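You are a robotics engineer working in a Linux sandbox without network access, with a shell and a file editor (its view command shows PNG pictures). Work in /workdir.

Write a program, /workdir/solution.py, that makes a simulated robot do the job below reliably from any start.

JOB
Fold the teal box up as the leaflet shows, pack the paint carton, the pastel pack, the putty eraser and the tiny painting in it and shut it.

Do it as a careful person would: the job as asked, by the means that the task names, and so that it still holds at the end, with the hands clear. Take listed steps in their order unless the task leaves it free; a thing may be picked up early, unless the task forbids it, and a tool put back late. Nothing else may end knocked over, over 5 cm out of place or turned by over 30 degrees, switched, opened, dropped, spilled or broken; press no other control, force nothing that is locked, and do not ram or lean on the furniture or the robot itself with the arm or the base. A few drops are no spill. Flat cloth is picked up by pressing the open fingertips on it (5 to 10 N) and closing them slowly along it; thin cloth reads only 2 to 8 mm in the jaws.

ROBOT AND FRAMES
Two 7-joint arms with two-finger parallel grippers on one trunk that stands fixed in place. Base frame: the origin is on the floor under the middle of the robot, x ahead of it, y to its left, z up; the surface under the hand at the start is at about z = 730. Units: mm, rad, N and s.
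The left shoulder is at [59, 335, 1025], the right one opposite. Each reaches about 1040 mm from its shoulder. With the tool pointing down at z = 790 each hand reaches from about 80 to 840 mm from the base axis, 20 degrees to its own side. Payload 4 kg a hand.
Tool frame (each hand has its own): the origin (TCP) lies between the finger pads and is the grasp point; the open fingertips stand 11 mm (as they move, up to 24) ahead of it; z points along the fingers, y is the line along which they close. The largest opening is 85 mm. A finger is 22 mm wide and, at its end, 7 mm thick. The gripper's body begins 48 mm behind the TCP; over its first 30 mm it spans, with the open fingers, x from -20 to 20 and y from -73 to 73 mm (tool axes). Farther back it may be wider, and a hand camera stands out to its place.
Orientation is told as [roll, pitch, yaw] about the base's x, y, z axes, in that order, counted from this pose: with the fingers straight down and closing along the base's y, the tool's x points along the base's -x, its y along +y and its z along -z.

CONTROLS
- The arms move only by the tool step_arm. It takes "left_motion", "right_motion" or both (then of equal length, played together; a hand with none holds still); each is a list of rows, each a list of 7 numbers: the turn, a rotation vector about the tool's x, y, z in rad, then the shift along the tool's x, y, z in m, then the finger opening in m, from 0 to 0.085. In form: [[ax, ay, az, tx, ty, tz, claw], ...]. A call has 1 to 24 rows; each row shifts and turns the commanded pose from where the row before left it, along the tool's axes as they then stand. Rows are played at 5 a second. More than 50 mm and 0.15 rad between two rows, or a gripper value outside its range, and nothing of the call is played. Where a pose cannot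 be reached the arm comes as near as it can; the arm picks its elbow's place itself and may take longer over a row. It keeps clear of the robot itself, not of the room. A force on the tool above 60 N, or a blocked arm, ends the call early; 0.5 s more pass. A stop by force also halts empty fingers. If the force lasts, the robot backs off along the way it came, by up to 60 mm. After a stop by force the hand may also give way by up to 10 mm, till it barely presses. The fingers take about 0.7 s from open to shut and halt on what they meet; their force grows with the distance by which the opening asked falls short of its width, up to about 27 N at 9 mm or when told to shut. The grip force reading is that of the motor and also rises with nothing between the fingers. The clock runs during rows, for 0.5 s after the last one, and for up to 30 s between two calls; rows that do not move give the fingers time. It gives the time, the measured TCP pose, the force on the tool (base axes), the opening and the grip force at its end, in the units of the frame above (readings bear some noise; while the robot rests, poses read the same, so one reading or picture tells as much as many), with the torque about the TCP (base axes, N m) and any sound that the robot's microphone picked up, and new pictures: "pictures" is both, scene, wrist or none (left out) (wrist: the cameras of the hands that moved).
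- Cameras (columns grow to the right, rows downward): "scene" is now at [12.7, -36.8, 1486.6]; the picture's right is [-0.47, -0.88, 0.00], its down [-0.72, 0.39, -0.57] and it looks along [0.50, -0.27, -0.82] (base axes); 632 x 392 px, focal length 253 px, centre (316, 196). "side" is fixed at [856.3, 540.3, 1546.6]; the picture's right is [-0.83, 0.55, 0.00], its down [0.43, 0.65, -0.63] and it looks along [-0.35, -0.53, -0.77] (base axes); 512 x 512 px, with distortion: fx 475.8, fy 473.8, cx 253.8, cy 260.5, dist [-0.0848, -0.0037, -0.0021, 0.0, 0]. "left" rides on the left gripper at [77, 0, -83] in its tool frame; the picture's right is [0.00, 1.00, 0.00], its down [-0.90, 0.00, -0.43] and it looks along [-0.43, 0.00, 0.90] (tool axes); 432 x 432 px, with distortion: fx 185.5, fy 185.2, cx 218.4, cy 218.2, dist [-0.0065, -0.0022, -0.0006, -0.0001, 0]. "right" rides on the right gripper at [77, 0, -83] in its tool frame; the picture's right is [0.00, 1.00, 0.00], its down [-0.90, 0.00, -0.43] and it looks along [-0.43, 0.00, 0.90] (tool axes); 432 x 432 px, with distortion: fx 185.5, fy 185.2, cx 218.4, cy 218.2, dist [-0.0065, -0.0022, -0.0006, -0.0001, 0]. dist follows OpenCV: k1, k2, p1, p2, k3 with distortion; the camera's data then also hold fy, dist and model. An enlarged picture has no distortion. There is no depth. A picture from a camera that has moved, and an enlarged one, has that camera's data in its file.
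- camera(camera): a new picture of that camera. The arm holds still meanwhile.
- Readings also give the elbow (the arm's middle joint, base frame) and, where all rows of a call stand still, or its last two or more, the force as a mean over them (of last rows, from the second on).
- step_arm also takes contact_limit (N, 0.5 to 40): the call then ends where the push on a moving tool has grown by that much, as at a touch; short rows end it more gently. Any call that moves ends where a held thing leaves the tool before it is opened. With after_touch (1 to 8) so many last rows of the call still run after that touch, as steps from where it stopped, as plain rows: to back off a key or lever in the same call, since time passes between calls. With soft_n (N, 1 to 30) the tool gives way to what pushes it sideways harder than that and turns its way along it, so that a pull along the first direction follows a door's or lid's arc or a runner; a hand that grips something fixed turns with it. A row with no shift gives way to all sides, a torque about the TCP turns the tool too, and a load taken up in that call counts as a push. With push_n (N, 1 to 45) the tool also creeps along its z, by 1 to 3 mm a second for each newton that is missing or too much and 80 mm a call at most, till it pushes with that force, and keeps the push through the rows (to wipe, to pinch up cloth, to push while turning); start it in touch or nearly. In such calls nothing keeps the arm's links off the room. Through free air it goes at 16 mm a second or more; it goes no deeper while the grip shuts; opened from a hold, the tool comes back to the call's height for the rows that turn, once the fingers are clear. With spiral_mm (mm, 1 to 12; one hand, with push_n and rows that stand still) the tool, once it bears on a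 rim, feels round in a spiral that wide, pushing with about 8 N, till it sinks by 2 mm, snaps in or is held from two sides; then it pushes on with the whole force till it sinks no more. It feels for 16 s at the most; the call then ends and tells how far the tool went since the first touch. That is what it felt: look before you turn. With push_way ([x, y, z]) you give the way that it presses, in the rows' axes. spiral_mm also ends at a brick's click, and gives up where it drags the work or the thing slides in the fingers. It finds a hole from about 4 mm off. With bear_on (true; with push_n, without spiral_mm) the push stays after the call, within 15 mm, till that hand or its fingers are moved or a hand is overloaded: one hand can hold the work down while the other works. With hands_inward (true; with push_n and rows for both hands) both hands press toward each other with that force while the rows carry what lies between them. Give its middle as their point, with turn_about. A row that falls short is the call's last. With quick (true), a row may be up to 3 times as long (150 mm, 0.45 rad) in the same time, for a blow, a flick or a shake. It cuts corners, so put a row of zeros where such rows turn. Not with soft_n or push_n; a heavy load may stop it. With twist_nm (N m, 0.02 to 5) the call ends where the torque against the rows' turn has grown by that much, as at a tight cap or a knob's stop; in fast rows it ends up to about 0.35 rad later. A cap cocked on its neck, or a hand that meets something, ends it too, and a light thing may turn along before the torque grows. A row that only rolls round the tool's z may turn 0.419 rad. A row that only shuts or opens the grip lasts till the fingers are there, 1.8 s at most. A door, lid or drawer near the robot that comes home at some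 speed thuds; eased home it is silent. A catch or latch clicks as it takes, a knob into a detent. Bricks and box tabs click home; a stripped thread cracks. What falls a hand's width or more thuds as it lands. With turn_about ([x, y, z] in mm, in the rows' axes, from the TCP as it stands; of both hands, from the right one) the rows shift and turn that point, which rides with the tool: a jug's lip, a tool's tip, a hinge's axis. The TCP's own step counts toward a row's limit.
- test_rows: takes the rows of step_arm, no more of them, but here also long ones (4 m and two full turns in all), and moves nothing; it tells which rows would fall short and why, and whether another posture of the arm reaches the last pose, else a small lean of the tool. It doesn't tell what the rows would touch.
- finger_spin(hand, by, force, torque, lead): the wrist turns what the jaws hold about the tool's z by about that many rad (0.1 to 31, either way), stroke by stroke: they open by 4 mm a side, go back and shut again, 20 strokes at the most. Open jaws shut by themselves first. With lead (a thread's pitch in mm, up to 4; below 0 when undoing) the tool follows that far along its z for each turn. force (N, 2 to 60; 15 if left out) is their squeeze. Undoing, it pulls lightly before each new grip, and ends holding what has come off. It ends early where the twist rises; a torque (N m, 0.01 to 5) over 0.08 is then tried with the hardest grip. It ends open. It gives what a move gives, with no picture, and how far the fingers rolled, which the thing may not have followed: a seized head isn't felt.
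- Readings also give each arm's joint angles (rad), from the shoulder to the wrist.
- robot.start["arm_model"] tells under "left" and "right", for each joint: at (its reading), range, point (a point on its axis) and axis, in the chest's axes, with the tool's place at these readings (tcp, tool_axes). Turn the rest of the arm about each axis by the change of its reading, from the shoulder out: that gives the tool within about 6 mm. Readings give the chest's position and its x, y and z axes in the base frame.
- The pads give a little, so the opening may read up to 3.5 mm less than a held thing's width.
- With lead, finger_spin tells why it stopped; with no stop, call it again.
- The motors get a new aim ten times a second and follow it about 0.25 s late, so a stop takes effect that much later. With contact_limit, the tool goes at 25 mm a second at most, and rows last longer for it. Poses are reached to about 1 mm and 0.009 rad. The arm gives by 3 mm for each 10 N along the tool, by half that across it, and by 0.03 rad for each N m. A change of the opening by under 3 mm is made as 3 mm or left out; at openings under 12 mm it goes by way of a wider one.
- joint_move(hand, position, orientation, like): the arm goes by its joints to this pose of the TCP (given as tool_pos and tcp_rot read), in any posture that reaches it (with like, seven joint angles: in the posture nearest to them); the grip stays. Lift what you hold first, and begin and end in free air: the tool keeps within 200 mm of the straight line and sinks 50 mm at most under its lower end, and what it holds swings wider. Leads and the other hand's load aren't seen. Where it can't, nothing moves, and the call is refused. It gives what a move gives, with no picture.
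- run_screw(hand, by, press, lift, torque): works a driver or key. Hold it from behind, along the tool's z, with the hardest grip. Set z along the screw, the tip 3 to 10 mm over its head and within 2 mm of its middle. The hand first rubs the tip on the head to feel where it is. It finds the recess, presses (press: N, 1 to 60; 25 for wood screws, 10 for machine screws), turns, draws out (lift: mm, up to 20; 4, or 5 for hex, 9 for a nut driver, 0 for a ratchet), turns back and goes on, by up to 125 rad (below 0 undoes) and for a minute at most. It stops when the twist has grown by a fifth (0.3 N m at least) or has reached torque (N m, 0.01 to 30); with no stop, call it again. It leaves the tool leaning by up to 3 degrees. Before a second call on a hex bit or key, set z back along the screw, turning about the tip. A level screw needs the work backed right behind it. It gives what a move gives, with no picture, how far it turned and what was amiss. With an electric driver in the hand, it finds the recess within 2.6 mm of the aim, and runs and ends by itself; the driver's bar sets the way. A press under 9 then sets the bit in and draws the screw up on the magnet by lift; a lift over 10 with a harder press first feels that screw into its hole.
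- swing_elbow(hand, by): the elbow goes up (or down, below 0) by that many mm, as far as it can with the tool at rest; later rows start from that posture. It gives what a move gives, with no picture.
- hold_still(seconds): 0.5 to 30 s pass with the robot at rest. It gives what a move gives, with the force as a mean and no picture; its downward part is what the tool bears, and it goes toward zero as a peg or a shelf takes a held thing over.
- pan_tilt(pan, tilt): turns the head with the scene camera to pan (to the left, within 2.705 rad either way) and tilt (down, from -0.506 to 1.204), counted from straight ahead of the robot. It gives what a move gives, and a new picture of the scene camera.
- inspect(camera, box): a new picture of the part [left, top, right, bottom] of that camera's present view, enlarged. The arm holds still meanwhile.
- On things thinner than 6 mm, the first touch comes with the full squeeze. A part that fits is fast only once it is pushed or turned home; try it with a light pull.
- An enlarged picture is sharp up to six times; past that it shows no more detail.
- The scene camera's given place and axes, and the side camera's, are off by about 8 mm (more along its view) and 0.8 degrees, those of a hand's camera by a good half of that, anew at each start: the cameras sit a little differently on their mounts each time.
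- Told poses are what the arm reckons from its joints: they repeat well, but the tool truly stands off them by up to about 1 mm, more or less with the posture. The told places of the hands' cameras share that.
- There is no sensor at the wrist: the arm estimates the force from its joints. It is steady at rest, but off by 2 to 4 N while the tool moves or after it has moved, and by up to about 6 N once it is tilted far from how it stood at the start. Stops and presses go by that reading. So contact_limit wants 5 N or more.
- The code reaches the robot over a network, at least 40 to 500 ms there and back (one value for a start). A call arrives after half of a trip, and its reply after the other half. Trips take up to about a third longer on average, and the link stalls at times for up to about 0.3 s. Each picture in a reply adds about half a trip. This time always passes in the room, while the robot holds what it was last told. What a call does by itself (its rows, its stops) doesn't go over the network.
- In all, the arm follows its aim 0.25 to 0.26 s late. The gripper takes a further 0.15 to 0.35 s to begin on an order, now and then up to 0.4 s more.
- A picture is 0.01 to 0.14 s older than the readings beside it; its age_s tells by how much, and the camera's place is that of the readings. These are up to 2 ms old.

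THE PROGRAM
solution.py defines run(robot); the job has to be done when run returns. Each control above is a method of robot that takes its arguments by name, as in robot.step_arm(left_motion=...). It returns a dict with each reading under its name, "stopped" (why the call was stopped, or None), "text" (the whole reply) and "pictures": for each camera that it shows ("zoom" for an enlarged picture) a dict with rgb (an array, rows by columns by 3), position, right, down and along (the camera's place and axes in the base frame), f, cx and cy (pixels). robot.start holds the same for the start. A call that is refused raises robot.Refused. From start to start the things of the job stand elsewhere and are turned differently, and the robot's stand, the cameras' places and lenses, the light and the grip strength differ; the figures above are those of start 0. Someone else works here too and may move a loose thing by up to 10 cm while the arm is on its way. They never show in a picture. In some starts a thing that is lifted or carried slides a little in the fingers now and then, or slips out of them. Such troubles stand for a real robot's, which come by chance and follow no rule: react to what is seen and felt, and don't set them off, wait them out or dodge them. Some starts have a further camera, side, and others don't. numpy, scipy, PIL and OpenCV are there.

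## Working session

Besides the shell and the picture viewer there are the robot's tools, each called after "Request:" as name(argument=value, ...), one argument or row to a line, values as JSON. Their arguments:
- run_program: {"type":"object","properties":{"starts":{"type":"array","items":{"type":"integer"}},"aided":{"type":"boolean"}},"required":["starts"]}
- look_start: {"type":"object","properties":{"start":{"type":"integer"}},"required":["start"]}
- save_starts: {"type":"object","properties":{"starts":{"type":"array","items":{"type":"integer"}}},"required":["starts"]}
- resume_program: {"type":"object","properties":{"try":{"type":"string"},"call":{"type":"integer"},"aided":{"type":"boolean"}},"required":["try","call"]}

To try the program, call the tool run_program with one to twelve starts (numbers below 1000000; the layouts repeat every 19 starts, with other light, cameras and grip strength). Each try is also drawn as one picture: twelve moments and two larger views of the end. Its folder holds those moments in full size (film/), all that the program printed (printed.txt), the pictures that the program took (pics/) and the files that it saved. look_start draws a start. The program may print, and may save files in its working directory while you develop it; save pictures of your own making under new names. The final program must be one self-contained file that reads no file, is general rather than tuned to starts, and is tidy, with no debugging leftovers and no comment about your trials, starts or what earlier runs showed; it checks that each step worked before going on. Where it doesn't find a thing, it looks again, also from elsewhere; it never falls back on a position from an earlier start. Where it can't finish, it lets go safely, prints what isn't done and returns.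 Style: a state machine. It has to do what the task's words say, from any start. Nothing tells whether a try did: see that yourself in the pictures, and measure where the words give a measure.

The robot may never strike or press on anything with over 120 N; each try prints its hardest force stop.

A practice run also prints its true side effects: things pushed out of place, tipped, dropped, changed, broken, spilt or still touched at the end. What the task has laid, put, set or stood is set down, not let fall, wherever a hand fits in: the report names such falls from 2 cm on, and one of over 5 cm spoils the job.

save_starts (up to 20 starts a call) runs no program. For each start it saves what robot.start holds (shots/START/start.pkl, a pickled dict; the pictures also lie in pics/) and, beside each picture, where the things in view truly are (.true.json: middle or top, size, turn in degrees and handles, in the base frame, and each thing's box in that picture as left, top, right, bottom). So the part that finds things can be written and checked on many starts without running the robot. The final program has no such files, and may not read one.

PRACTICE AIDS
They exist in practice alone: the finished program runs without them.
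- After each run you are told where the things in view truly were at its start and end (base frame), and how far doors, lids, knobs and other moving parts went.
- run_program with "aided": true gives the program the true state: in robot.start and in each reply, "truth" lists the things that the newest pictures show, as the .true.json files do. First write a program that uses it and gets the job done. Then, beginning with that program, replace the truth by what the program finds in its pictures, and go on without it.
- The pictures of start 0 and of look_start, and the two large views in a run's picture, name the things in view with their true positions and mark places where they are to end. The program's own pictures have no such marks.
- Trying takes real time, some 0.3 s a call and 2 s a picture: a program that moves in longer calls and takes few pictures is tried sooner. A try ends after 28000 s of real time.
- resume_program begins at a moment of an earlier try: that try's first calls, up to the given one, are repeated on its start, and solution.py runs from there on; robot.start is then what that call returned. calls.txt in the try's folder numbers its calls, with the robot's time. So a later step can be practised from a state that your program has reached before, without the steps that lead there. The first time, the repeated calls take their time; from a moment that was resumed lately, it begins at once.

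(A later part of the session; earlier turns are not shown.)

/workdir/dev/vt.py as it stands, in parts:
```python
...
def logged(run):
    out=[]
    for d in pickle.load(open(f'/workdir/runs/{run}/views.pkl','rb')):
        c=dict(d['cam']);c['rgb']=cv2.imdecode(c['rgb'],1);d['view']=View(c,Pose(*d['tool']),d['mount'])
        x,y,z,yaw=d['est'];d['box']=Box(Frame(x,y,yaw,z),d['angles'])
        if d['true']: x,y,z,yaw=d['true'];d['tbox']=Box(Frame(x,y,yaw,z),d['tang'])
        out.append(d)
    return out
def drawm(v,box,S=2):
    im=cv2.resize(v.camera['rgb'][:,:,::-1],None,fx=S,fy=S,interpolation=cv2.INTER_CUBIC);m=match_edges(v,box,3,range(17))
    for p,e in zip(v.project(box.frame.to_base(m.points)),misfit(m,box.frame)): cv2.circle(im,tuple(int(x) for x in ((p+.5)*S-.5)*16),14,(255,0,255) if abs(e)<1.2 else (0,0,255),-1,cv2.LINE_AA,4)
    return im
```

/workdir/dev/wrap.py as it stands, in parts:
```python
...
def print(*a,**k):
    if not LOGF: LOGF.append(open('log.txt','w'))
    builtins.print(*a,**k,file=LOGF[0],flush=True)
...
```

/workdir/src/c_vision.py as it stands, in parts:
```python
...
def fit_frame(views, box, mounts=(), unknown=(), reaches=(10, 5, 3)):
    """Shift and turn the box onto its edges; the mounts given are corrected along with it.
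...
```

```bash
cd /workdir; cat src/e_packer.py src/f_job.py
```

```text
# ---------------------------------------------------------------- handling the things

CARRY_HEIGHT = 68


class Packer:
    """The moves of the right hand that take a thing up and set it down."""

    def __init__(self, rig, eyes):
        self.rig = rig
        self.eyes = eyes
        self.name = None
        self.side = None
        self.held = None

    @property
    def width(self):
        return THINGS[self.name].size[self.side]

    def hover(self, name, grasp):
        """Look at a thing from just above it."""
        frame = self.eyes.things[name]
        pose = frame.tip(grasp.point + 100 * Z, grasp.axes, 85)
        self.rig.travel(R, leaned(R, pose), frame.origin[2] + 130)
        return self.eyes.view(R)

    def take(self, name, grasp):
        """Close the fingers on a thing and lift it. False if they did not get it."""
        rig, frame = self.rig, self.eyes.things[name]
        self.name, self.side = name, grasp.side
        pose = leaned(R, frame.tip(grasp.point + 6 * Z, grasp.axes, self.width), limit=8)
        rig.travel(R, Pose(pose.p + 55 * Z, pose.axes, min(85, self.width + 16)),
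                   frame.origin[2] + 100)
        if rig.shift(R, -55 * Z, settle=1, contact_limit=8):
            rig.shift(R, 3 * Z)
        rig.grip(R, self.width - 10, settle=4)
        if not -6 < rig.width(R) - self.width < 4:
            self.leave()
            return False
        aim = rig.aim[R]
        self.held = Pose(frame.from_base(aim.p), frame.axes.T @ aim.axes, aim.width)
        rig.carrying = True
        rig.shift(R, CARRY_HEIGHT * Z, step=15)
        return True

    def leave(self):
        self.rig.carrying = False
        self.rig.grip(R, min(85, self.width + 10), settle=4)
        self.rig.shift(R, 90 * Z, step=15)

    def carried(self):
        """Where the thing in the hand is."""
        pose = self.rig.pose(R)
        axes = pose.axes @ self.held.axes.T
        x, y, z = pose.p - axes @ self.held.p
        return Frame(x, y, np.degrees(np.arctan2(axes[1, 0], axes[0, 0])), z)

    def under_hand(self):
        """Where the thing would lie had it dropped straight down."""
        frame = self.carried()
        return Frame(*frame.origin[:2], frame.yaw, self.eyes.box.frame.origin[2])

    def over(self, place, height):
        """The pose that holds the thing above a place, whichever way round suits the wrist."""
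        poses = [Pose(frame.to_base(self.held.p + height * Z), frame.axes @ self.held.axes,
                      self.held.width) for frame in (place, place.moved(dyaw=180))]
        return min(poses, key=lambda pose: abs(hand_yaw(R, pose.axes) - 135))

    def check_grip(self):
        """See how far the thing lies off the middle of the fingers, and allow for it."""
        expected = self.carried()
        seen, fit = fit_thing(self.eyes.view(R), THINGS[self.name], expected, 0)
        if fit > 0.25:
            along = np.eye(3)[1 - self.side]
            offset = expected.from_base(seen.origin) * along
            self.held = self.held._replace(p=self.held.p - offset)

    def set_down(self, place):
        """Lower the thing until it bears. False, and still holding it, if it is caught high."""
        rig = self.rig
        if not rig.go(R, self.over(place, 30), step=5, settle=0, contact_limit=8):
            lowest = self.over(place, 0)
            tips = lowest.p[2] + lowest.axes[2, 2] * tip_length(self.width)
            rig.go(R, self.over(place, place.origin[2] + BOARD - tips), step=3, contact_limit=6)
        if self.carried().origin[2] - place.origin[2] > 17:
            rig.go(R, self.over(place, CARRY_HEIGHT), step=15)
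            return False
        self.eyes.things[self.name] = place
        self.leave()
        return True


# ---------------------------------------------------------------- the job

TABLE_HEIGHT = 730
SURVEY_POSTURE = {L: (-0.15, 0.31, -0.54, 1.42, 0.16, 1.45, 1.18),
                  R: (0.78, 0.33, 0.86, 1.48, -0.27, 1.42, -1.5)}
FRONT_POSTURE = (0.92, 0.65, 0.6, 1.7, -0.55, 1.0, -0.04)
SEARCH_POINTS = (vec(620, -150, 990), vec(650, -360, 990), vec(430, -330, 990))
ABOVE_BOX = (R, 0, -30)
MOST_VISITS = {"survey": 5, "place": 8, "sides": 12, "front_ears": 12, "front_wall": 12,
               "back_ears": 7, "wings": 12, "flap": 6, "back_wall": 5, "pack": 30, "search": 8,
               "pick": 40, "put": 25, "shut": 4, "recover": 10}
RESTART = {"pick": "pack", "put": "pack"}
KEPT_SHARE = 0.645
FRONT = ("left side", "right side", "left front ear", "right front ear",
         "front wall", "wall top", "inner wall")


class Eyes:
    """What the wrist cameras have made out so far."""

    def __init__(self, rig):
        self.rig = rig
        self.mounts = {L: np.zeros(6), R: np.zeros(6)}
        self.box = Box(Frame(470, 30, 0, TABLE_HEIGHT))
        self.things = {}
        self.room = None

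    def view(self, hand):
        return View(self.rig.picture(hand), self.rig.pose(hand), self.mounts[hand])

    def assume(self, angles):
        self.box = self.box.bent(angles)

    def track(self, view, unknown=()):
        """Update the place of the box. False if the picture does not show it plainly."""
        box, share = fit_frame([view], self.box, unknown=unknown)
        if share < 0.7:
            other = fit_frame([view], search_box([view], self.box, 120, 30), unknown=unknown)
            box, share = max((box, share), other, key=lambda fit: fit[1])
        if share > 0.55:
            self.box = box
        return share > 0.55

    def measure(self, view, name, low, high):
        self.assume({name: measure_crease(view, self.box, name, low, high)})

    def spot(self, views, name, least):
        """Look for a thing all over the table. True if it fits somewhere at least that well."""
        cells = CELLS + Z * self.box.frame.origin[2]
        frame, fit = max((find_thing(view, THINGS[name], cells) for view in views),
                         key=lambda found: found[1])
        if fit > least:
            self.things[name] = frame
        return fit > least

    def slot(self, name):
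        return self.box.frame.within(*THINGS[name].slot)

    def spare_place(self, name):
        """A place before the box, as far from the other things as may be."""
        places = [self.box.frame.within(u, -160, THINGS[name].slot[2]) for u in (0, -50, 50)]
        gaps = [min([110, *(distance_from(frame, THINGS[other].size, place.origin)
                            for other, frame in self.things.items())]) for place in places]
        return places[np.argmax(gaps)]

    def in_slot(self, view, name):
        thing, slot = THINGS[name], self.slot(name)
        frame, fit = fit_thing(view, thing, slot)
        if fit < 0.25:
            return False
        self.things[name] = frame
        return distance_from(slot, thing.size, frame.to_base(rim(thing.size)[0])).max() < 10


class Job:
    """The states of the job. Each does one step, looks at the result and names the next state."""

    def __init__(self, robot):
        self.rig = Rig(robot)
        self.eyes = Eyes(self.rig)
        self.folder = Folder(self.rig, self.eyes)
        self.packer = Packer(self.rig, self.eyes)
        self.visits = Counter()
        self.interrupted = None
        self.holding = None
        self.viewpoint = None
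        self.moving = {}
        self.bend_to = {}
        self.packed = []

    @property
    def angles(self):
        return self.eyes.box.angles

    def step(self, state):
        """Carry out a state and return the next one."""
        self.visits[state] += 1
        if self.visits[state] > MOST_VISITS[state]:
            raise GiveUp(f"the step '{state}' keeps failing")
        try:
            return getattr(self, state)()
        except Slip:
            self.eyes.things[self.packer.name] = self.packer.under_hand()
            return "pack"
        except (Jam, self.rig.robot.Refused):
            if state != "recover":
                self.interrupted = state
            return "recover"

    def recover(self):
        """After a move that was stopped, take the hands off and see how the box stands."""
        if self.rig.carrying:
            return "put"
        self.hands_off()
        if self.viewpoint is None:
            return "survey"
        for hand in (L, R):
            self.park(hand)
        self.look()
        return RESTART.get(self.interrupted, self.interrupted)

    def hands_off(self):
        """Set down what is carried and draw both hands back, the one that holds the box last."""
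        if self.rig.carrying:
            with suppress(Jam, Slip, self.rig.robot.Refused):
                self.rig.shift(R, -120 * Z, step=5, contact_limit=6)
            self.rig.carrying = False
        order = (R, L) if self.holding and self.holding[0] == L else (L, R)
        self.holding = None
        for hand in order:
            with suppress(Jam, self.rig.robot.Refused):
                self.folder.withdraw(hand)

    def look(self, viewpoint=None):
        """Find the box from a hand above it, and measure the creases that were being moved."""
        self.viewpoint = hand, u, v = viewpoint or self.viewpoint
        yaw, way = (0, 1) if hand == L else (180, -1)
        for aside, height in ((0, 235), (50, 290), (110, 320)):
            pose = self.folder.at((u + 57 * way, v + aside * way, height), down(yaw), 85)
            self.folder.travel(hand, leaned(hand, pose), 180)
            view = self.eyes.view(hand)
            if self.eyes.track(view, self.moving):
                for name, limits in self.moving.items():
                    self.eyes.measure(view, name, *limits)
                self.moving = {}
                return view
        raise GiveUp("the box cannot be made out")

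    def park(self, hand):
        """Take a hand out of the other one's way."""
        point, yaw = ((0, 400, 260), 0) if hand == L else ((0, -270, 200), 90)
        self.folder.travel(hand, leaned(hand, self.folder.at(point, down(yaw), 85)), 130)

    def hold(self, hand, point, width, force, seen_from):
        """Have one hand hold the box down at a point, and the other see where it then lies."""
        if self.holding != (hand, point):
            self.let_go()
            self.park(hand)
            self.look((R if hand == L else L, 0, seen_from))
            self.holding = (hand, point)
            self.folder.hold(hand, point, FROM_FRONT if hand == R else FROM_BACK, width, force)
            self.look()

    def let_go(self):
        if self.holding:
            hand, self.holding = self.holding[0], None
            self.folder.release(hand)
            self.park(hand)

    def overbend(self, name, first, most):
        """How far to bend a crease: the farther, the more it sprang back the last time."""
        if name in self.bend_to and self.angles[name] > 55:
            first = self.bend_to[name] + (92 - self.angles[name]) / KEPT_SHARE
        self.bend_to[name] = min(first, most)
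        return self.bend_to[name]

    def survey(self):
        """Find the blank, feel the table's height, calibrate the cameras and map the table."""
        rig, eyes = self.rig, self.eyes
        x = 470 + (0, 60, -50)[(self.visits["survey"] - 1) % 3]
        high = eyes.box.frame.origin[2] + 350

        def over(y, lean=0):
            return Pose(vec(x, y, high), turn(X, lean) @ down(90), 85)

        rig.play({h: [rig.aim[h]._replace(p=vec(*rig.aim[h].p[:2], high))] for h in (L, R)})
        for hand, y in ((L, 230), (R, -290)):
            rig.take_posture(hand, over(y), SURVEY_POSTURE[hand])
        views = []
        for left, right in ((over(420), over(-320, -10)), (over(230), over(-50))):
            rig.play({L: [left], R: [right]}, settle=2)
            views += [eyes.view(L), eyes.view(R)]
        rig.go(R, over(-290))
        eyes.box, share = fit_frame(views, search_box(views, eyes.box, 200, 180),
                                    list(eyes.mounts.values()))
        if share < 0.5:
            return "survey"

        self.folder.travel(L, self.folder.at((0, 40, 25), down(90)), 200)
        if not rig.shift(L, -50 * Z, settle=0, contact_limit=5):
            return "survey"
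        x0, y0, _ = eyes.box.frame.origin
        eyes.box = Box(Frame(x0, y0, eyes.box.frame.yaw, rig.fingertips(L)[2] - BOARD))

        middle = eyes.box.frame.to_base(BLANK_MIDDLE)
        for hand, rest, stations in ((L, 380, ((90, 200), (0, 270), (180, 310))),
                                     (R, -290, ((90, 200), (180, 310), (270, 270)))):
            target = middle + Y * np.sign(rest) * 50
            for yaw, height in stations:
                pose = Pose(target + Z * height - 65 * down(yaw)[:, 0], down(yaw), 85)
                rig.travel(hand, leaned(hand, pose), middle[2] + 240)
                views.append(eyes.view(hand))
            rig.travel(hand, over(rest), middle[2] + 240)
        eyes.box, share = fit_frame(views, eyes.box, list(eyes.mounts.values()))
        if share < 0.7:
            return "survey"
        for name in THINGS:
            eyes.spot(views[1:4:2], name, 0.2)
        eyes.room = Room(views, eyes.box, eyes.things)
        return "place"

    def place(self):
        """Slide the blank to where there is room to fold it."""
        room, frame = self.eyes.room, self.eyes.box.frame
        goal = room.work_place(frame.origin[2])
        if np.linalg.norm(goal.origin - frame.origin) < 8 and abs(wrap(goal.yaw - frame.yaw)) < 2:
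            return "sides"
        contacts, frames = room.best_hold(room.way(frame, goal))
        self.folder.slide(contacts, frames)
        self.eyes.box = self.eyes.box.placed(frames[-1])
        self.rig.travel(R, Pose(vec(470, -290, frame.origin[2] + 250), down(90), 85), 0)
        middle = frames[-1].to_base(BLANK_MIDDLE)
        self.rig.travel(L, leaned(L, Pose(middle + vec(0, 65, 300), down(90), 85)), 0)
        return "place" if self.eyes.track(self.eyes.view(L)) else "survey"

    def fold_flat(self, name, first, most):
        """Raise a side or a wing off the table or, if it is raised, bend it on."""
        panel, folder = PANELS[name], self.folder
        far = panel.out[0] > 0
        self.hold(R, (-55 if far else 35, panel.hinge[1]), 50, 42, panel.hinge[1] + 80)
        start = panel.hinge + panel.out * (span(name) + 17)
        axes = folder.within_reach(L, start, down(90 if far else 0))
        if self.angles[name] < 20:
            self.moving = {name: (0, 70)}
            folder.lift(L, name, axes, 75)
        else:
            ears = [key for key, other in PANELS.items() if other.parent == name]
            self.moving = {name: (0, 115), **dict.fromkeys(ears, (-40, 0))}
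            folder.bend(L, name, axes, self.angles[name] - 12, self.overbend(name, first, most), 12)
        self.look()

    def sides(self):
        for name in ("right side", "left side"):
            if self.angles[name] < 78:
                self.fold_flat(name, 147, 156)
                return "sides"
        return "front_ears"

    def front_ears(self):
        self.hold(L, (0, 50), 85, 40, 0)
        for side, ear in (("right side", "right front ear"), ("left side", "left front ear")):
            if self.angles[ear] < 78:
                self.moving = {side: (50, 110), ear: (-40, 120)}
                self.folder.swing_ear(R, ear, down(90), self.overbend(ear, 152, 165))
                self.eyes.assume({ear: 86})
            elif self.angles[side] < 84:
                self.moving = {side: (50, 110)}
                self.folder.bend(R, side, down(90), 55, self.overbend(side + " again", 93, 110), 5)
            else:
                continue
            self.look()
            return "front_ears"
        return "front_wall"

    def front_wall(self):
        """Raise the inner wall, draw the front wall up by it, roll it over and lock its tabs."""
        folder = self.folder
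        if self.angles["front wall"] > 80:
            folder.press_front()
            return "back_ears"
        self.hold(L, (0, 50), 85, 40, 0)
        ready = folder.at((0, -190, 130), down(180))
        folder.travel(R, ready)
        self.rig.take_posture(R, ready, FRONT_POSTURE)
        if self.angles["front wall"] < 20 and self.angles["inner wall"] < 25:
            self.moving = {"inner wall": (0, 100)}
            folder.lift(R, "inner wall", down(180), 95)
        elif self.angles["front wall"] < 20:
            self.moving = {"front wall": (0, 60), "inner wall": (0, 90)}
            if folder.raise_front():
                self.moving["front wall"] = (22, 60)
        else:
            self.moving = {"front wall": (22, 95)}
            folder.roll_front()
            folder.seat_front()
            self.holding = None
            self.park(L)
            self.eyes.assume(dict.fromkeys(FRONT, 90))
        self.look()
        return "front_wall"

    def back_ears(self):
        self.hold(R, (0, -25), 85, 40, 150)
        for name in ("right back ear", "left back ear"):
            if self.angles[name] < 75:
                self.moving = {name: (-40, 120)}
                axes = self.folder.within_reach(L, (-130, 115, 14), down(0))
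                self.folder.swing_ear(L, name, axes, self.overbend(name, 152, 165))
                self.look()
                return "back_ears"
        return "wings"

    def wings(self):
        for name in ("right wing", "left wing"):
            if self.angles[name] < 86:
                self.fold_flat(name, 158, 168)
                return "wings"
        return "flap"

    def flap(self):
        if self.angles["flap"] > 30:
            return "back_wall"
        self.hold(R, (0, 215), 70, 42, 295)
        self.moving = {"flap": (0, 90)}
        self.folder.lift(L, "flap", down(0), 90)
        self.look()
        return "flap"

    def back_wall(self):
        if self.angles["back wall"] > 25:
            return "pack"
        self.hold(R, (0, -25), 85, 30, 150)
        self.moving, self.viewpoint = {"back wall": (0, 90), "lid": (0, 40)}, ABOVE_BOX
        self.folder.raise_back()
        self.folder.push_back()
        self.rig.wait(10)
        self.folder.leave_back()
        self.eyes.assume({"back wall": 42, "lid": 5})
        self.park(L)
        self.let_go()
        self.look()
        return "back_wall"

    def waiting(self):
        return [name for name in THINGS if name not in self.packed]

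    def pack(self):
        """See which of the things that were set down lie where they should."""
        view = self.look(ABOVE_BOX)
        self.packed = [name for name in self.packed if self.eyes.in_slot(view, name)]
        return "pick" if self.waiting() else "shut"

    def search(self):
        """Look for the next thing from several places over the table and the box."""
        eyes, views = self.eyes, []
        aside = vec(*(40 * ray(110 * self.visits["search"])), 0)
        for point in (eyes.box.frame.to_base((57, -30, 235)), *SEARCH_POINTS):
            self.rig.travel(R, leaned(R, Pose(point + aside, down(180), 85)), point[2])
            views.append(eyes.view(R))
        return "pick" if eyes.spot(views, self.waiting()[0], 0.2) else "search"

    def pick(self):
        eyes, (name, *others) = self.eyes, self.waiting()
        if name not in eyes.things:
            return "search"
        view = self.packer.hover(name, eyes.room.best_grasp(name, eyes.things, eyes.box))
        expected = eyes.things.pop(name)
        for other in others:
            eyes.spot([view], other, 0.65)
        if not eyes.spot([view], name, 0.35):
            return "search"
        if np.linalg.norm(eyes.things[name].origin - expected.origin) > 25:
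            return "pick"
        grasp = eyes.room.best_grasp(name, eyes.things, eyes.box)
        return "put" if self.packer.take(name, grasp) else "pack"

    def put(self):
        """Set the thing in its slot or, held the wrong way or finding no room, before the box."""
        eyes, packer, name = self.eyes, self.packer, self.packer.name
        eyes.things.pop(name, None)
        slot, spare = eyes.slot(name), eyes.spare_place(name)
        before = packer.over(spare, CARRY_HEIGHT)
        self.rig.travel(R, before, before.p[2])
        if packer.side == THINGS[name].grip_side:
            self.rig.go(R, packer.over(slot, CARRY_HEIGHT), step=25, settle=2)
            packer.check_grip()
            self.rig.go(R, packer.over(slot, CARRY_HEIGHT))
            if packer.set_down(slot):
                self.packed.append(name)
                return "pack"
            self.rig.go(R, before, step=25)
        return "pack" if packer.set_down(spare) else "put"

    def shut(self):
        folder = self.folder
        self.moving = {"back wall": (20, 92), "lid": (0, 95)}
        folder.back_front()
        folder.push_back()
        folder.roll_lid()
        folder.leave_front()
        self.eyes.assume({"back wall": 90, "lid": 68})
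        self.moving = {"lid": (40, 90)}
        self.look((R, 0, -150))
        self.moving = {"back wall": (20, 92), "lid": (0, 95)}
        folder.tuck_flap()
        folder.press_lid()
        self.park(L)
        self.eyes.assume({"back wall": 90, "lid": 90, "flap": 90})
        self.moving = {"lid": (0, 95)}
        self.look((R, 150, 0))
        self.park(R)
        return "done" if self.angles["lid"] > 85 else "shut"

    def undone(self):
        steps = [] if self.visits["pack"] else ["folding the box"]
        return [*steps, *("packing the " + name for name in self.waiting()), "shutting the box"]


def run(robot):
    job = Job(robot)
    state = "survey"
    try:
        while state != "done":
            state = job.step(state)
    except GiveUp as reason:
        job.hands_off()
        print(f"Stopped because {reason}. Not done: {', '.join(job.undone())}.")
```

```bash
cd /workdir; cat dev/wrap.py dev/vt.py dev/z4.py
```

```text
# ================= DEV WRAPPER
import pickle, base64, traceback, zlib, builtins
LOGF=[]
def print(*a,**k):
    if not LOGF: LOGF.append(open('log.txt','w'))
    builtins.print(*a,**k,file=LOGF[0],flush=True)
np.set_printoptions(precision=1, suppress=True, linewidth=200)
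PIV={'back wall':(0,81.5),'front wall':(0,-81.6),'right side':(101.5,0),'left side':(-101.5,0)}
TN={'lid flap':'flap','left lid wing':'left wing','right lid wing':'right wing'}
AB=lambda n:{'lid':'LID','flap':'FL'}.get(n) or ''.join(w[0] for w in n.split()).upper()+('g' if 'wing' in n else '')
class D: truth={};ang={};frame=None;log=[];old={};rob=None;ncall=0;things={}
def absorb(r):
    th={x['name']:x for x in r.get('truth',[])};D.truth=th
    for n,x in th.items():
        if 'now' in x: D.ang[TN.get(n[9:],n[9:])]=x['now']
        if n in THINGS: D.things[n]=x
    D.frame=None
    if 'teal box' in th:
        b=th['teal box'];P=[b['centre'][:2]];M=[(0,0)]
        for n,m in PIV.items():
            if 'teal box '+n in th: P.append(th['teal box '+n]['pivot'][:2]);M.append(m)
        P=np.array(P);M=np.array(M,float);yaw=b['yaw']
        if len(P)>2:
            p=P-P.mean(0);m=M-M.mean(0);yaw=np.degrees(np.arctan2((m[:,0]*p[:,1]-m[:,1]*p[:,0]).sum(),(m*p).sum()))
        D.frame=Frame(*(P.mean(0)-turn(Z,yaw)[:2,:2]@M.mean(0)),yaw,730)
def changes():
    s=' '.join(f'{AB(n)}={a:.0f}' for n,a in D.ang.items() if abs(a-D.old.get(n,0))>1.5)
    D.old.update({n:a for n,a in D.ang.items() if abs(a-D.old.get(n,0))>1.5});return s
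class Spy:
    def __init__(s,r): s._r=r;s.start=r.start;s.Refused=r.Refused
    def __getattr__(s,n):
        f=getattr(s._r,n)
        def g(**k):
            D.ncall+=1
            try: r=f(**k)
            except s.Refused as e: print('\n   REFUSED',D.ncall,n,str(e)[:200]);raise
            if 'truth' in r and r.get('pictures'): absorb(r)
            if r.get('stopped') and 'as much as' not in r['stopped'] and ('left the tool' not in r['stopped'] or D.state in('pick','put')): print('\n   STOP',D.ncall,r['stopped'][:150])
            for l in r['text'].split('\n'):
                if l and n not in('camera','inspect') and not l.startswith(('time','left_','right_','chest','head','left joints','right joints','stopped','stops so')): print('\n   NOTE',D.ncall,l[:200])
            return r
        return g
_view=Eyes.view;_track=Eyes.track;_measure=Eyes.measure;_spot=Eyes.spot
def view(s,hand):
    v=_view(s,hand)
    D.log.append(dict(call=D.ncall,hand=hand,cam={k:(x if k!='rgb' else cv2.imencode('.png',x)[1]) for k,x in v.camera.items()},tool=tuple(s.rig.pose(hand)),mount=v.mount.copy(),est=(*s.box.frame.origin,s.box.frame.yaw),angles=dict(s.box.angles),true=None if D.frame is None else (*D.frame.origin,D.frame.yaw),tang=dict(D.ang),things=dict(D.things),state=D.state))
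    return v
def err(f):
    return 'no truth' if D.frame is None else f'err {D.frame.from_base(f.origin)[:2]} {wrap(f.yaw-D.frame.yaw):.1f}'
def track(s,v,unknown=()):
    f0=s.box.frame;ok=_track(s,v,unknown);f=s.box.frame
    print(f'\n  #{D.ncall} {"" if ok else "FAIL "}sh {fit_frame([v],s.box,unknown=unknown,reaches=(3,))[1]:.2f} mv {f0.from_base(f.origin)[:2]} {err(f)} | {changes()} |',end='')
    return ok
def measure(s,v,name,*a,**k):
    _measure(s,v,name,*a,**k);fresh='teal box '+{b:a for a,b in TN.items()}.get(name,name) in D.truth
    print(f' {AB(name)} {s.box.angles[name]:.0f}/{D.ang.get(name,0):.0f}{"" if fresh else "?"}',end='')
_fit=fit_thing;_find=find_thing
def terr(name,f):
    t=D.things.get(name)
    return '' if f is None or t is None else f"e{f.from_base([*t['centre'][:2],0])[:2]} {wrap(f.yaw-t['yaw'],180):.0f}{'' if name in D.truth else '?'}"
def find_thing(*a):
    D.quiet=True;r=_find(*a);D.quiet=False;D.q=max(D.q,r[1]);return r
def fit_thing(v,th,f0,*a):
    f,q=_fit(v,th,f0,*a)
    if not D.quiet: n=[k for k in THINGS if THINGS[k] is th][0];print(f' [{n[:6]} q{q:.2f} off{f0.from_base(f.origin)[:2]} {terr(n,f)}]',end='')
    return f,q
D.quiet=False
def spot(s,views,name,least):
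    D.q=0;ok=_spot(s,views,name,least)
    if ok or least<0.6: print(f' <{name[:6]} q{D.q:.2f} {terr(name,s.things[name]) if ok else "MISS"}>',end='')
    return ok
Eyes.view=view;Eyes.track=track;Eyes.measure=measure;Eyes.spot=spot
def show(rig,fr,tag):
    print(f'\n  {tag:>11} #{D.ncall}',*(f"{h[0]} {fr.from_base(rig.fingertips(h))} F{rig.force(h)@fr.axes} w{rig.width(h):.0f} el{rig.state[h+'_elbow'][1]:.0f} |" for h in(L,R)),end=' ')
def traced(name):
    f=getattr(Folder,name)
    def g(s,*a,**k):
        r=f(s,*a,**k);show(s.rig,s.frame,name)
        if PEEK and name in PEEK: D.rob.camera(camera='scene');print(changes(),'' if D.frame is None else s.frame.from_base(D.frame.origin)[:2],end='')
        return r
    setattr(Folder,name,g)
_lift=Folder.lift
def lift(s,hand,name,axes,angle):
    play=s.rig.play;out=PANELS[name].out;h=PANELS[name].hinge;log=[]
    def spy(*a,**k):
        r=play(*a,**k);t=s.frame.from_base(s.rig.fingertips(hand));F=s.rig.force(hand)@s.frame.axes
        log.append(f'({(t-h)@out-span(name)-lead(axes,-out):.1f},{t[2]:.1f} F{F@out:.0f},{F[2]:.0f})');return r
    s.rig.play=spy
    try: _lift(s,hand,name,axes,angle)
    finally: del s.rig.play
    if LIFTLOG: print('\n   lift',*log[1:-1],end='')
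Folder.lift=lift;LIFTLOG=True
def tracep(name):
    f=getattr(Packer,name)
    def g(s,*a,**k):
        print(f' ({name} z{s.rig.fingertips(R)[2]-730:.1f} w{s.rig.width(R):.1f} g{s.rig.state["right_gripper_force"]:.0f})',end='');return f(s,*a,**k)
    setattr(Packer,name,g)
tracep('leave');tracep('check_grip')
def snapshot(job):
    e=job.eyes;f=lambda fr:(*fr.origin[:2],fr.yaw,fr.origin[2])
    return zlib.compress(pickle.dumps(dict(job={k:v for k,v in vars(job).items() if k not in('rig','eyes','folder','packer')},mounts=e.mounts,frame=f(e.box.frame),angles=e.box.angles,things={n:f(x) for n,x in e.things.items()},room=None if e.room is None else {k:(v.astype(np.int16) if isinstance(v,np.ndarray) else v) for k,v in vars(e.room).items()},w={h:job.rig.aim[h].width for h in(L,R)},ang=D.ang,ncall=D.ncall,state=D.state)))
def restore(job,blob):
    d=pickle.loads(zlib.decompress(base64.b64decode(blob)));e=job.eyes;vars(job).update(d['job']);e.mounts=d['mounts'];e.box=Box(Frame(*d['frame']),d['angles']);e.things={n:Frame(*x) for n,x in d['things'].items()}
    if d['room']: e.room=Room.__new__(Room);vars(e.room).update({k:(v.astype(float) if isinstance(v,np.ndarray) else v) for k,v in d['room'].items()})
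    for h in(L,R): job.rig.aim[h]=job.rig.aim[h]._replace(width=d['w'][h])
    D.ang=d['ang'];D.ncall=d['ncall'];return d['state']
def run(robot):
    D.rob=robot=Spy(robot);absorb(robot.start)
    for n in TRACE: traced(n)
    job=Job(robot);D.state='survey'
    if RESUME: D.state=restore(job,RESUME)
    try:
        while D.state not in('done',STOP_AT):
            open(f'snap_{D.ncall:04d}_{D.state}.bin','wb').write(snapshot(job))
            print(f'\n== {D.state} #{D.ncall} t{job.rig.state["time"]:.0f}',end='')
            if job.visits[D.state]>MAXV: break
            D.state=job.step(D.state)
        open(f'snap_{D.ncall:04d}_{D.state}.bin','wb').write(snapshot(job))
    except GiveUp as e: print('\nGIVEUP',e);job.hands_off()
    except Exception: print('\n'+'\n'.join(l for l in traceback.format_exc().split('\n') if '^^' not in l)[-700:])
    print('\nEND',D.state,f'#{D.ncall} t{job.rig.state["time"]:.0f}',' '.join(f'{AB(n)}={a:.0f}' for n,a in D.ang.items()))
    pickle.dump(D.log,open('views.pkl','wb'))
    t=open('log.txt').read();builtins.print(t[t.rindex('\nEND')+1:].strip(),'|',' '.join(f'{k}{v}' for k,v in job.visits.items()),'| stops',t.count('STOP '),'err' if 'File "' in t else '',*re.findall('GIVEUP.*',t))
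AID_FRAME=AID_ANGLE=True;RESUME=None;STOP_AT=None;MAXV=14
TRACE='pinch raise_front roll_front seat_front press_front raise_back push_back leave_back roll_lid tuck_flap press_lid'.split()
PEEK='roll_front seat_front press_front raise_back push_back roll_lid tuck_flap'.split()
import json,glob,pickle,time,os
exec(''.join(open('/workdir/src/'+f).read() for f in sorted(os.listdir('/workdir/src')) if f[0] in 'abcdef'))
np.set_printoptions(precision=2,suppress=True,linewidth=200)
CT=np.array([[0,1,0],[-.9026,0,-.4305],[-.4305,0,.9026]]).T
def load(f,mounts):
    c=json.load(open(f[:-4]+'.json'));c={k:np.array(v) if isinstance(v,list) else v for k,v in c.items()};c['rgb']=cv2.imread(f)[:,:,::-1].copy()
    ax=np.array([c['right'],c['down'],c['along']]).T@CT.T
    return View(c,Pose(None,ax,85),mounts['left' if 'left' in f else 'right'])
def draw(v,box,S=2):
    im=cv2.resize(v.camera['rgb'][:,:,::-1],None,fx=S,fy=S,interpolation=cv2.INTER_CUBIC)
    for p in v.project(box.face_edges(v.eye()).points): cv2.circle(im,tuple(int(x) for x in ((p+.5)*S-.5)*16),12,(255,0,255),-1,cv2.LINE_AA,4)
    return im
def drawroom(room,box,things={}):
    im=np.zeros(room.from_any.shape+(3,),np.uint8);im[room.from_any>0]=(90,140,190);im[(room.from_any<=0)&(room.from_tall>0)]=(0,0,255)
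    S=2;im=cv2.resize(im,None,fx=S,fy=S,interpolation=cv2.INTER_NEAREST)
    px=lambda p:tuple(int(v) for v in ((p-CELLS[0,0])[1::-1]/CELL*S+S/2))
    def outline(f,c):
        for p in f.to_base(EDGES.points[CUT]): cv2.circle(im,px(p),0,c,-1)
    t=time.time();goal=room.work_place(730);t1=time.time()-t;f=box.frame;outline(f,(255,255,0));outline(goal,(0,255,0))
    for p in goal.to_base(HAND_ROOM): cv2.circle(im,px(p),1,(255,255,255),-1)
    cv2.line(im,px(vec(room.edge,-700,0)),px(vec(room.edge,700,0)),(0,0,0))
    msg=f'edge {room.edge} start {f.origin[:2].round()} {f.yaw:.0f} goal {goal.origin[:2]} {goal.yaw} crowd {room.crowding(room.from_any,goal.to_base(np.vstack([BLANK,FINGER_ROOM])),15):.0f} {room.crowding(room.from_tall,goal.to_base(HAND_ROOM),15):.0f} ({t1:.1f}s)'
    for i in range(3):
        t=time.time();w=room.way(f,goal);c,fr=room.best_hold(w)
        msg+=f'\n   hold {[(h[0],x.point[:2].round(),round(hand_yaw(h,f.axes@x.axes))) for h,x in c.items()]} n={len(fr)} crowd {max(room.crowding(room.from_any,x.to_base(BLANK),20) for x in fr[1:]):.0f} ({time.time()-t:.1f}s)'
        for x in fr:
            for h in c: cv2.circle(im,px(contact_pose(h,x,c[h],0,0).p),1,(255,0,0) if h==L else (255,0,255),-1)
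        if len(fr)==17: break
        f=fr[-1];outline(f,(0,255,255))
    print(msg);return im[::-1,::-1]
def logged(run):
    out=[]
    for d in pickle.load(open(f'/workdir/runs/{run}/views.pkl','rb')):
        c=dict(d['cam']);c['rgb']=cv2.imdecode(c['rgb'],1);d['view']=View(c,Pose(*d['tool']),d['mount'])
        x,y,z,yaw=d['est'];d['box']=Box(Frame(x,y,yaw,z),d['angles'])
        if d['true']: x,y,z,yaw=d['true'];d['tbox']=Box(Frame(x,y,yaw,z),d['tang'])
        out.append(d)
    return out
def drawm(v,box,S=2):
    im=cv2.resize(v.camera['rgb'][:,:,::-1],None,fx=S,fy=S,interpolation=cv2.INTER_CUBIC);m=match_edges(v,box,3,range(17))
    for p,e in zip(v.project(box.frame.to_base(m.points)),misfit(m,box.frame)): cv2.circle(im,tuple(int(x) for x in ((p+.5)*S-.5)*16),14,(255,0,255) if abs(e)<1.2 else (0,0,255),-1,cv2.LINE_AA,4)
    return im
def exp(job):
    f,rig=job.folder,job.rig
    ready=f.at((0,-190,130),down(180));f.travel(R,ready);rig.take_posture(R,ready,FRONT_POSTURE);f.roll_front();f.release(L);rig.go(L,f.at((-30,50,110),FROM_BACK))
    first=True
    for name,axes in (('Y24',turn(Y,-24)@down(0)),('Y30',turn(Y,-30)@down(0)),('D20',turn(X+Y,-20)@down(45)),('D25',turn(X+Y,-25)@down(45)),('D30',turn(X+Y,-30)@down(45)),('D35',turn(X+Y,-35)@down(45))):
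        out=[]
        for u in (-80,-60,-40,-20,0):
            st=rig.subdivide({L:[f.at((-100,0,110),axes),f.at((u,-77,85),axes),f.at((u,-77,55),axes)]},48,8.5)
            r=D.rob._r.test_rows(left_motion=rig.rows(L,[s[L] for s in st])[:24])
            if first or (name=='Y24' and u==0): builtins.print(list(r),r['text'][:400]);first=False
            out.append('short' if 'other arm' in r['text'] else 'ok')
        builtins.print(name,axes[:,2],out)
    return 'done'
Job.front_wall=exp
```

```bash
cd /workdir; ls runs | tail -12; cat runs/051_start40/log.txt | cut -c1-260 | tail -42
```

```text
046_start38
047_start38
048_start38
049_start38
050_start38
051_start39
051_start40
051_start41
051_start49
051_start50
052_start38
053_start39
   raise_back #338 l [  0.6 255.1 168. ] F[-0.  -0.7 -0.2] w60 el413 | r [  1.2 -24.8   7.5] F[-6.1 -1.9 29.2] w86 el-145 | FL=48 [0.6 1.7]
    push_back #342 l [-1.3 84.4 59.6] F[0.9 3.2 4.8] w0 el653 | r [  1.5 -24.5   7.6] F[-5.4 -1.5 28.8] w86 el-145 | RBE=90 BW=90 LID=6 [0.8 2. ]
   leave_back #345 l [  0.5 324.5 123.5] F[ 1.8 -1.8 -0.7] w0 el742 | r [  2.  -24.6   7.5] F[-5.  -1.5 28.5] w86 el-145 | 
  #351 sh 0.69 mv [1.1 0.8] err [ 0.2 -0.9] -0.2 | LID=0 | BW 38/90? LID 5/0
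== back_wall #351 t850
== pack #351 t850
  #353 sh 0.64 mv [0.  0.1] err [ 0.2 -0.7] 0.0 |  |
== pick #353 t852 <pastel q0.84 e[-1.8 -1. ] -0> <putty  q0.84 e[-1.4 -0.1] -0> <paint  q0.78 e[ 0.8 -0.6] 0>
== put #359 t865 (check_grip z74.0 w28.0 g32) [paint  q0.39 off[0. 0.] e[1.1 0.9] 1] (leave z8.7 w28.0 g32)
== pack #367 t880
  #369 sh 0.67 mv [-0.2  0.3] err [ 0.  -0.5] -0.1 | RBE=87 BW=42 | [paint  q0.86 off[1.5 2.5] e[-2.2 -2.7] 1]
== pick #369 t884 <putty  q0.74 e[-1.7 -0.5] -2> <pastel q0.91 e[-2.2  0.5] 0>
== put #375 t898 (check_grip z73.2 w48.0 g32) [pastel q0.40 off[-2.  0.] e[ 0.2 -0.5] -1] (leave z11.7 w48.0 g32)
== pack #383 t913
  #385 sh 0.67 mv [ 0.3 -0.3] err [ 0.3 -0.7] -0.1 |  | [paint  q0.86 off[2. 4.] e[-2.4 -2. ] 1] [pastel q0.87 off[0. 2.] e[0.4 0.1] 0]
== pick #385 t917 <tiny p q0.90 e[ 0.2 -0.4] -1> <putty  q0.77 e[-0.7 -0.1] -2>
== put #391 t930 (check_grip z72.7 w44.8 g33) [putty  q0.50 off[0.  0.5] e[ 0.9 -0.8] -0] (leave z9.6 w44.8 g34)
== pack #399 t946
  #401 sh 0.68 mv [-0.5  0.1] err [-0.2 -0.6] -0.1 |  | [paint  q0.88 off[1.5 3. ] e[-2.1 -1.5] 1] [pastel q0.72 off[-3.5  1.5] e[3.8 0. ] 0] [putty  q0.62 off[-0.5  0. ] e[ 1.  -1.7] 1]
== pick #401 t950 <tiny p q0.87 e[-0.5 -2.5] 0>
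== put #407 t963 (check_grip z72.4 w70.0 g33) [tiny p q0.32 off[-0.  -2.5] e[-0.5  0.3] 0] (leave z9.9 w70.0 g33)
== pack #415 t979
  #417 sh 0.63 mv [ 0.8 -0.2] err [ 0.5 -0.9] 0.0 |  | [paint  q0.85 off[2.  3.5] e[-2.2 -2.2] 1] [pastel q0.67 off[-4.   2.5] e[ 4.5 -1.2] 1] [putty  q0.59 off[-1.   0.5] e[ 0.9 -1.9] 1] [tiny p q0.74 off[-1.   0.5] e[-0.1  1.8] 1]
== shut #417 t981
    push_back #422 l [ 0.1 83.5 57.7] F[3.2 2.7 1.3] w0 el651 | r [ -0.3 -93.4  37.6] F[-1.8 -0.4 -1.8] w0 el-146 | RBE=90 BW=90 LID=3 [-0.6 -0.7]
     roll_lid #425 l [-0.7 48.3 58.9] F[1.6 2.6 0.6] w83 el422 | r [ -0.1 -94.   37.4] F[-1.9 -1.3 -2.6] w0 el-146 | WT=90 IW=90 RBE=93 LID=63 LBE=93 [-0.6 -2.1]
  #430 sh 0.82 mv [-1.5 -9.9] err [-1.   2.4] -0.1 | RBE=91 LID=66 LBE=91 | LID 66/66
    tuck_flap #441 l [ 0.6 46.8 45.9] F[1.6 0.7 4.1] w78 el321 | r [ -0.3 -91.8  55.8] F[-0.9  3.  -0.7] w0 el-74 | BW=88 FL=89 LID=90 [ 1.9 -0.5]
    press_lid #447 l [  0.3  66.5 104.9] F[ 0.9 -0.4 -1. ] w78 el356 | r [  0.4 -55.6 108. ] F[-3.6  1.3 -2.7] w0 el-74 | 
  #450 FAIL sh 0.60 mv [0. 0.] err [-1.8  0.4] 0.1 | FL=86 LID=94 |
  #452 FAIL sh 0.69 mv [0. 0.] err [-1.8  0.6] -0.0 |  |
  #454 sh 0.56 mv [-12.    0.7] err [-13.7   1.3] 0.0 |  | LID 34/94
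== shut #455 t1065
    push_back #460 l [ 0.8 83.5 58. ] F[2.4 0.6 2.2] w0 el643 | r [  0.5 -92.9  37.8] F[-1.2  1.4 -2. ] w0 el-179 |  [13.8  0.1]
     roll_lid #463 l [-0.3 48.3 58.6] F[ 0.5 -0.6 -0.3] w82 el400 | r [  0.5 -92.9  37.8] F[-2.   1.4 -2.8] w0 el-179 |  [13.5  0.1]
  #468 FAIL sh 0.40 mv [0. 0.] err [-13.6  -0.1] 0.2 |  |
  #470 FAIL sh 0.42 mv [0. 0.] err [-13.6  -0.1] 0.2 |  |
  #472 sh 0.56 mv [14.2  2.1] err [0.7 2. ] -0.6 |  | LID 86/94
    tuck_flap #482 l [ 1.1 46.6 44.2] F[ 1.6 -1.4 -0.3] w79 el322 | r [  0.1 -91.1  54.8] F[-0.9  2.5 -1.6] w0 el-107 |  [-0.7 -2. ]
    press_lid #488 l [  0.6  66.  104.3] F[ 0.7 -0.5 -1.3] w79 el357 | r [  0.2 -55.2 108.7] F[-1.4  2.4 -1.9] w0 el-106 | 
  #491 sh 0.62 mv [ 0. -1.] err [0.7 0.9] 0.2 |  | LID 88/94
END done #492 t1146 RFE=90 RS=89 FW=89 WT=89 IW=90 RBE=89 BW=87 LFE=90 LS=89 RWg=93 FL=86 LID=94 LWg=93 LBE=89
```

```bash
cd /workdir; cat runs/051_start39/log.txt | cut -c1-230 | head -24; cat dev/t3.py | head -30; cat mont.py
```

```text
== survey #0 t0
== survey #10 t27
== survey #20 t42
== survey #30 t58 <paint  q0.89 e[ 0.9 -0.6] -1> <pastel q0.86 e[1.9 0.8] 0> <putty  q0.85 e[0.4 0.3] 0> <tiny p q0.83 e[-1.1  0.9] 4>
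== place #60 t127
  #70 FAIL sh 0.04 mv [0. 0.] err [-45.6  44.2] -58.7 |  |
== survey #70 t163 <paint  q0.87 e[ 0.2 -0.4] -0> <pastel q0.88 e[1.8 0.1] 2> <putty  q0.85 e[0. 0.] 0> <tiny p q0.84 e[-1.6  0.3] 2>
== place #98 t225
  #108 sh 0.99 mv [ 28.5 -25.1] err [0.4 1.1] -0.5 |  |
== place #108 t254
  #117 sh 1.00 mv [3.3 8.2] err [-0.3  1.4] -0.2 |  |
== place #117 t276
  #126 sh 1.00 mv [0.6 1.1] err [-0.2  1.7] -0.2 |  |
== place #126 t297
== sides #126 t297
  #129 sh 0.94 mv [-0.1  1. ] err [-0.4  2.7] -0.1 |  |
  #133 sh 0.94 mv [0.1 0.2] err [-0.3  2.7] -0.1 |  |
   lift (4.8,0.1 F-1,2) (-0.8,0.1 F5,2) (-1.5,0.1 F10,1) (-2.2,1.1 F14,-0) (-2.5,1.7 F16,-0) (-2.8,1.7 F18,-0) (-35.0,45.3 F8,9)
  #144 sh 0.96 mv [0.2 0.8] err [-0.1  2.5] 0.1 | RS=34 | RS 31/34
== sides #144 t334
  #153 sh 0.95 mv [0.1 0.5] err [-0.   2.5] 0.1 | RS=85 RFE=-6 RBE=-6 | RS 84/85 RFE -4/-6 RBE -7/-6
== sides #153 t368
  #160 sh 0.96 mv [0. 0.] err [-0.1  2.8] 0.0 |  |
exec(open('dev/vt.py').read())
lg={d['call']:d for d in logged('050_start38')}
def tint(v):
    logs=np.log(cv2.GaussianBlur(v.camera['rgb'].astype(np.float32),(0,0),.7)+6);t=np.diff(logs,axis=2)
    w=(np.abs(t-WOOD_TINT)<(.12,.17)).all(2)&(v.clear>0);print('wb',np.median(t[w],axis=0)-WOOD_TINT);return t-(np.median(t[w],axis=0)-WOOD_TINT)
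for c,pts in ((400,dict(green=(235,228),green2=(215,229),red=(230,213),sky=(210,197),teal=(260,320),woodglare=(215,250))),(447,dict(green=(240,282),green2=(210,286),teal=(100,270),tealdark=(300,240),tealdark2=(300,200))),(454,dict(green=(200,117),teal=(60,130),tealdark=(200,205),yellow=(165,145),blue=(190,145)))):
    t=tint(lg[c]['view'])
    for n,(x,y) in pts.items(): print(c,n,t[y-1:y+2,x-1:x+2].mean((0,1)),lg[c]['view'].camera['rgb'][y,x])
import sys,cv2,numpy as np,glob
# mont.py out ncols gain files...
out,n,gain=sys.argv[1],int(sys.argv[2]),float(sys.argv[3]);fs=sys.argv[4:]
ims=[]
for f in fs:
    im=cv2.convertScaleAbs(cv2.imread(f),alpha=gain);cv2.putText(im,f.split('/')[-1][:-4],(3,14),0,.5,(0,255,255),1);ims.append(im)
H=max(i.shape[0] for i in ims);W=max(i.shape[1] for i in ims)
ims=[cv2.copyMakeBorder(i,0,H-i.shape[0],0,W-i.shape[1],0) for i in ims]
while len(ims)%n: ims.append(ims[0]*0)
cv2.imwrite(out,np.vstack([np.hstack(ims[i:i+n]) for i in range(0,len(ims),n)]))
```

```bash
cd /workdir; cat > dev/t4.py <<'EOF'
exec(open('dev/vt.py').read())
lg={d['call']:d for d in logged('051_start40')}
ims=[]
for c in (450,452,430):
    d=lg[c]
    ims.append(drawm(d['view'],d['tbox'],1.4))
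    print(c,fit_frame([d['view']],d['tbox'],reaches=(3,))[1], fit_frame([d['view']],d['box'])[1])
cv2.imwrite('pics/t4.png',cv2.convertScaleAbs(np.hstack(ims),alpha=1.5))
EOF
python3 dev/t4.py
```

```text
450 0.6587677725118484 0.6399082568807339
452 0.7844311377245509 0.7288135593220338
430 0.6350148367952523 0.6334405144694534
```

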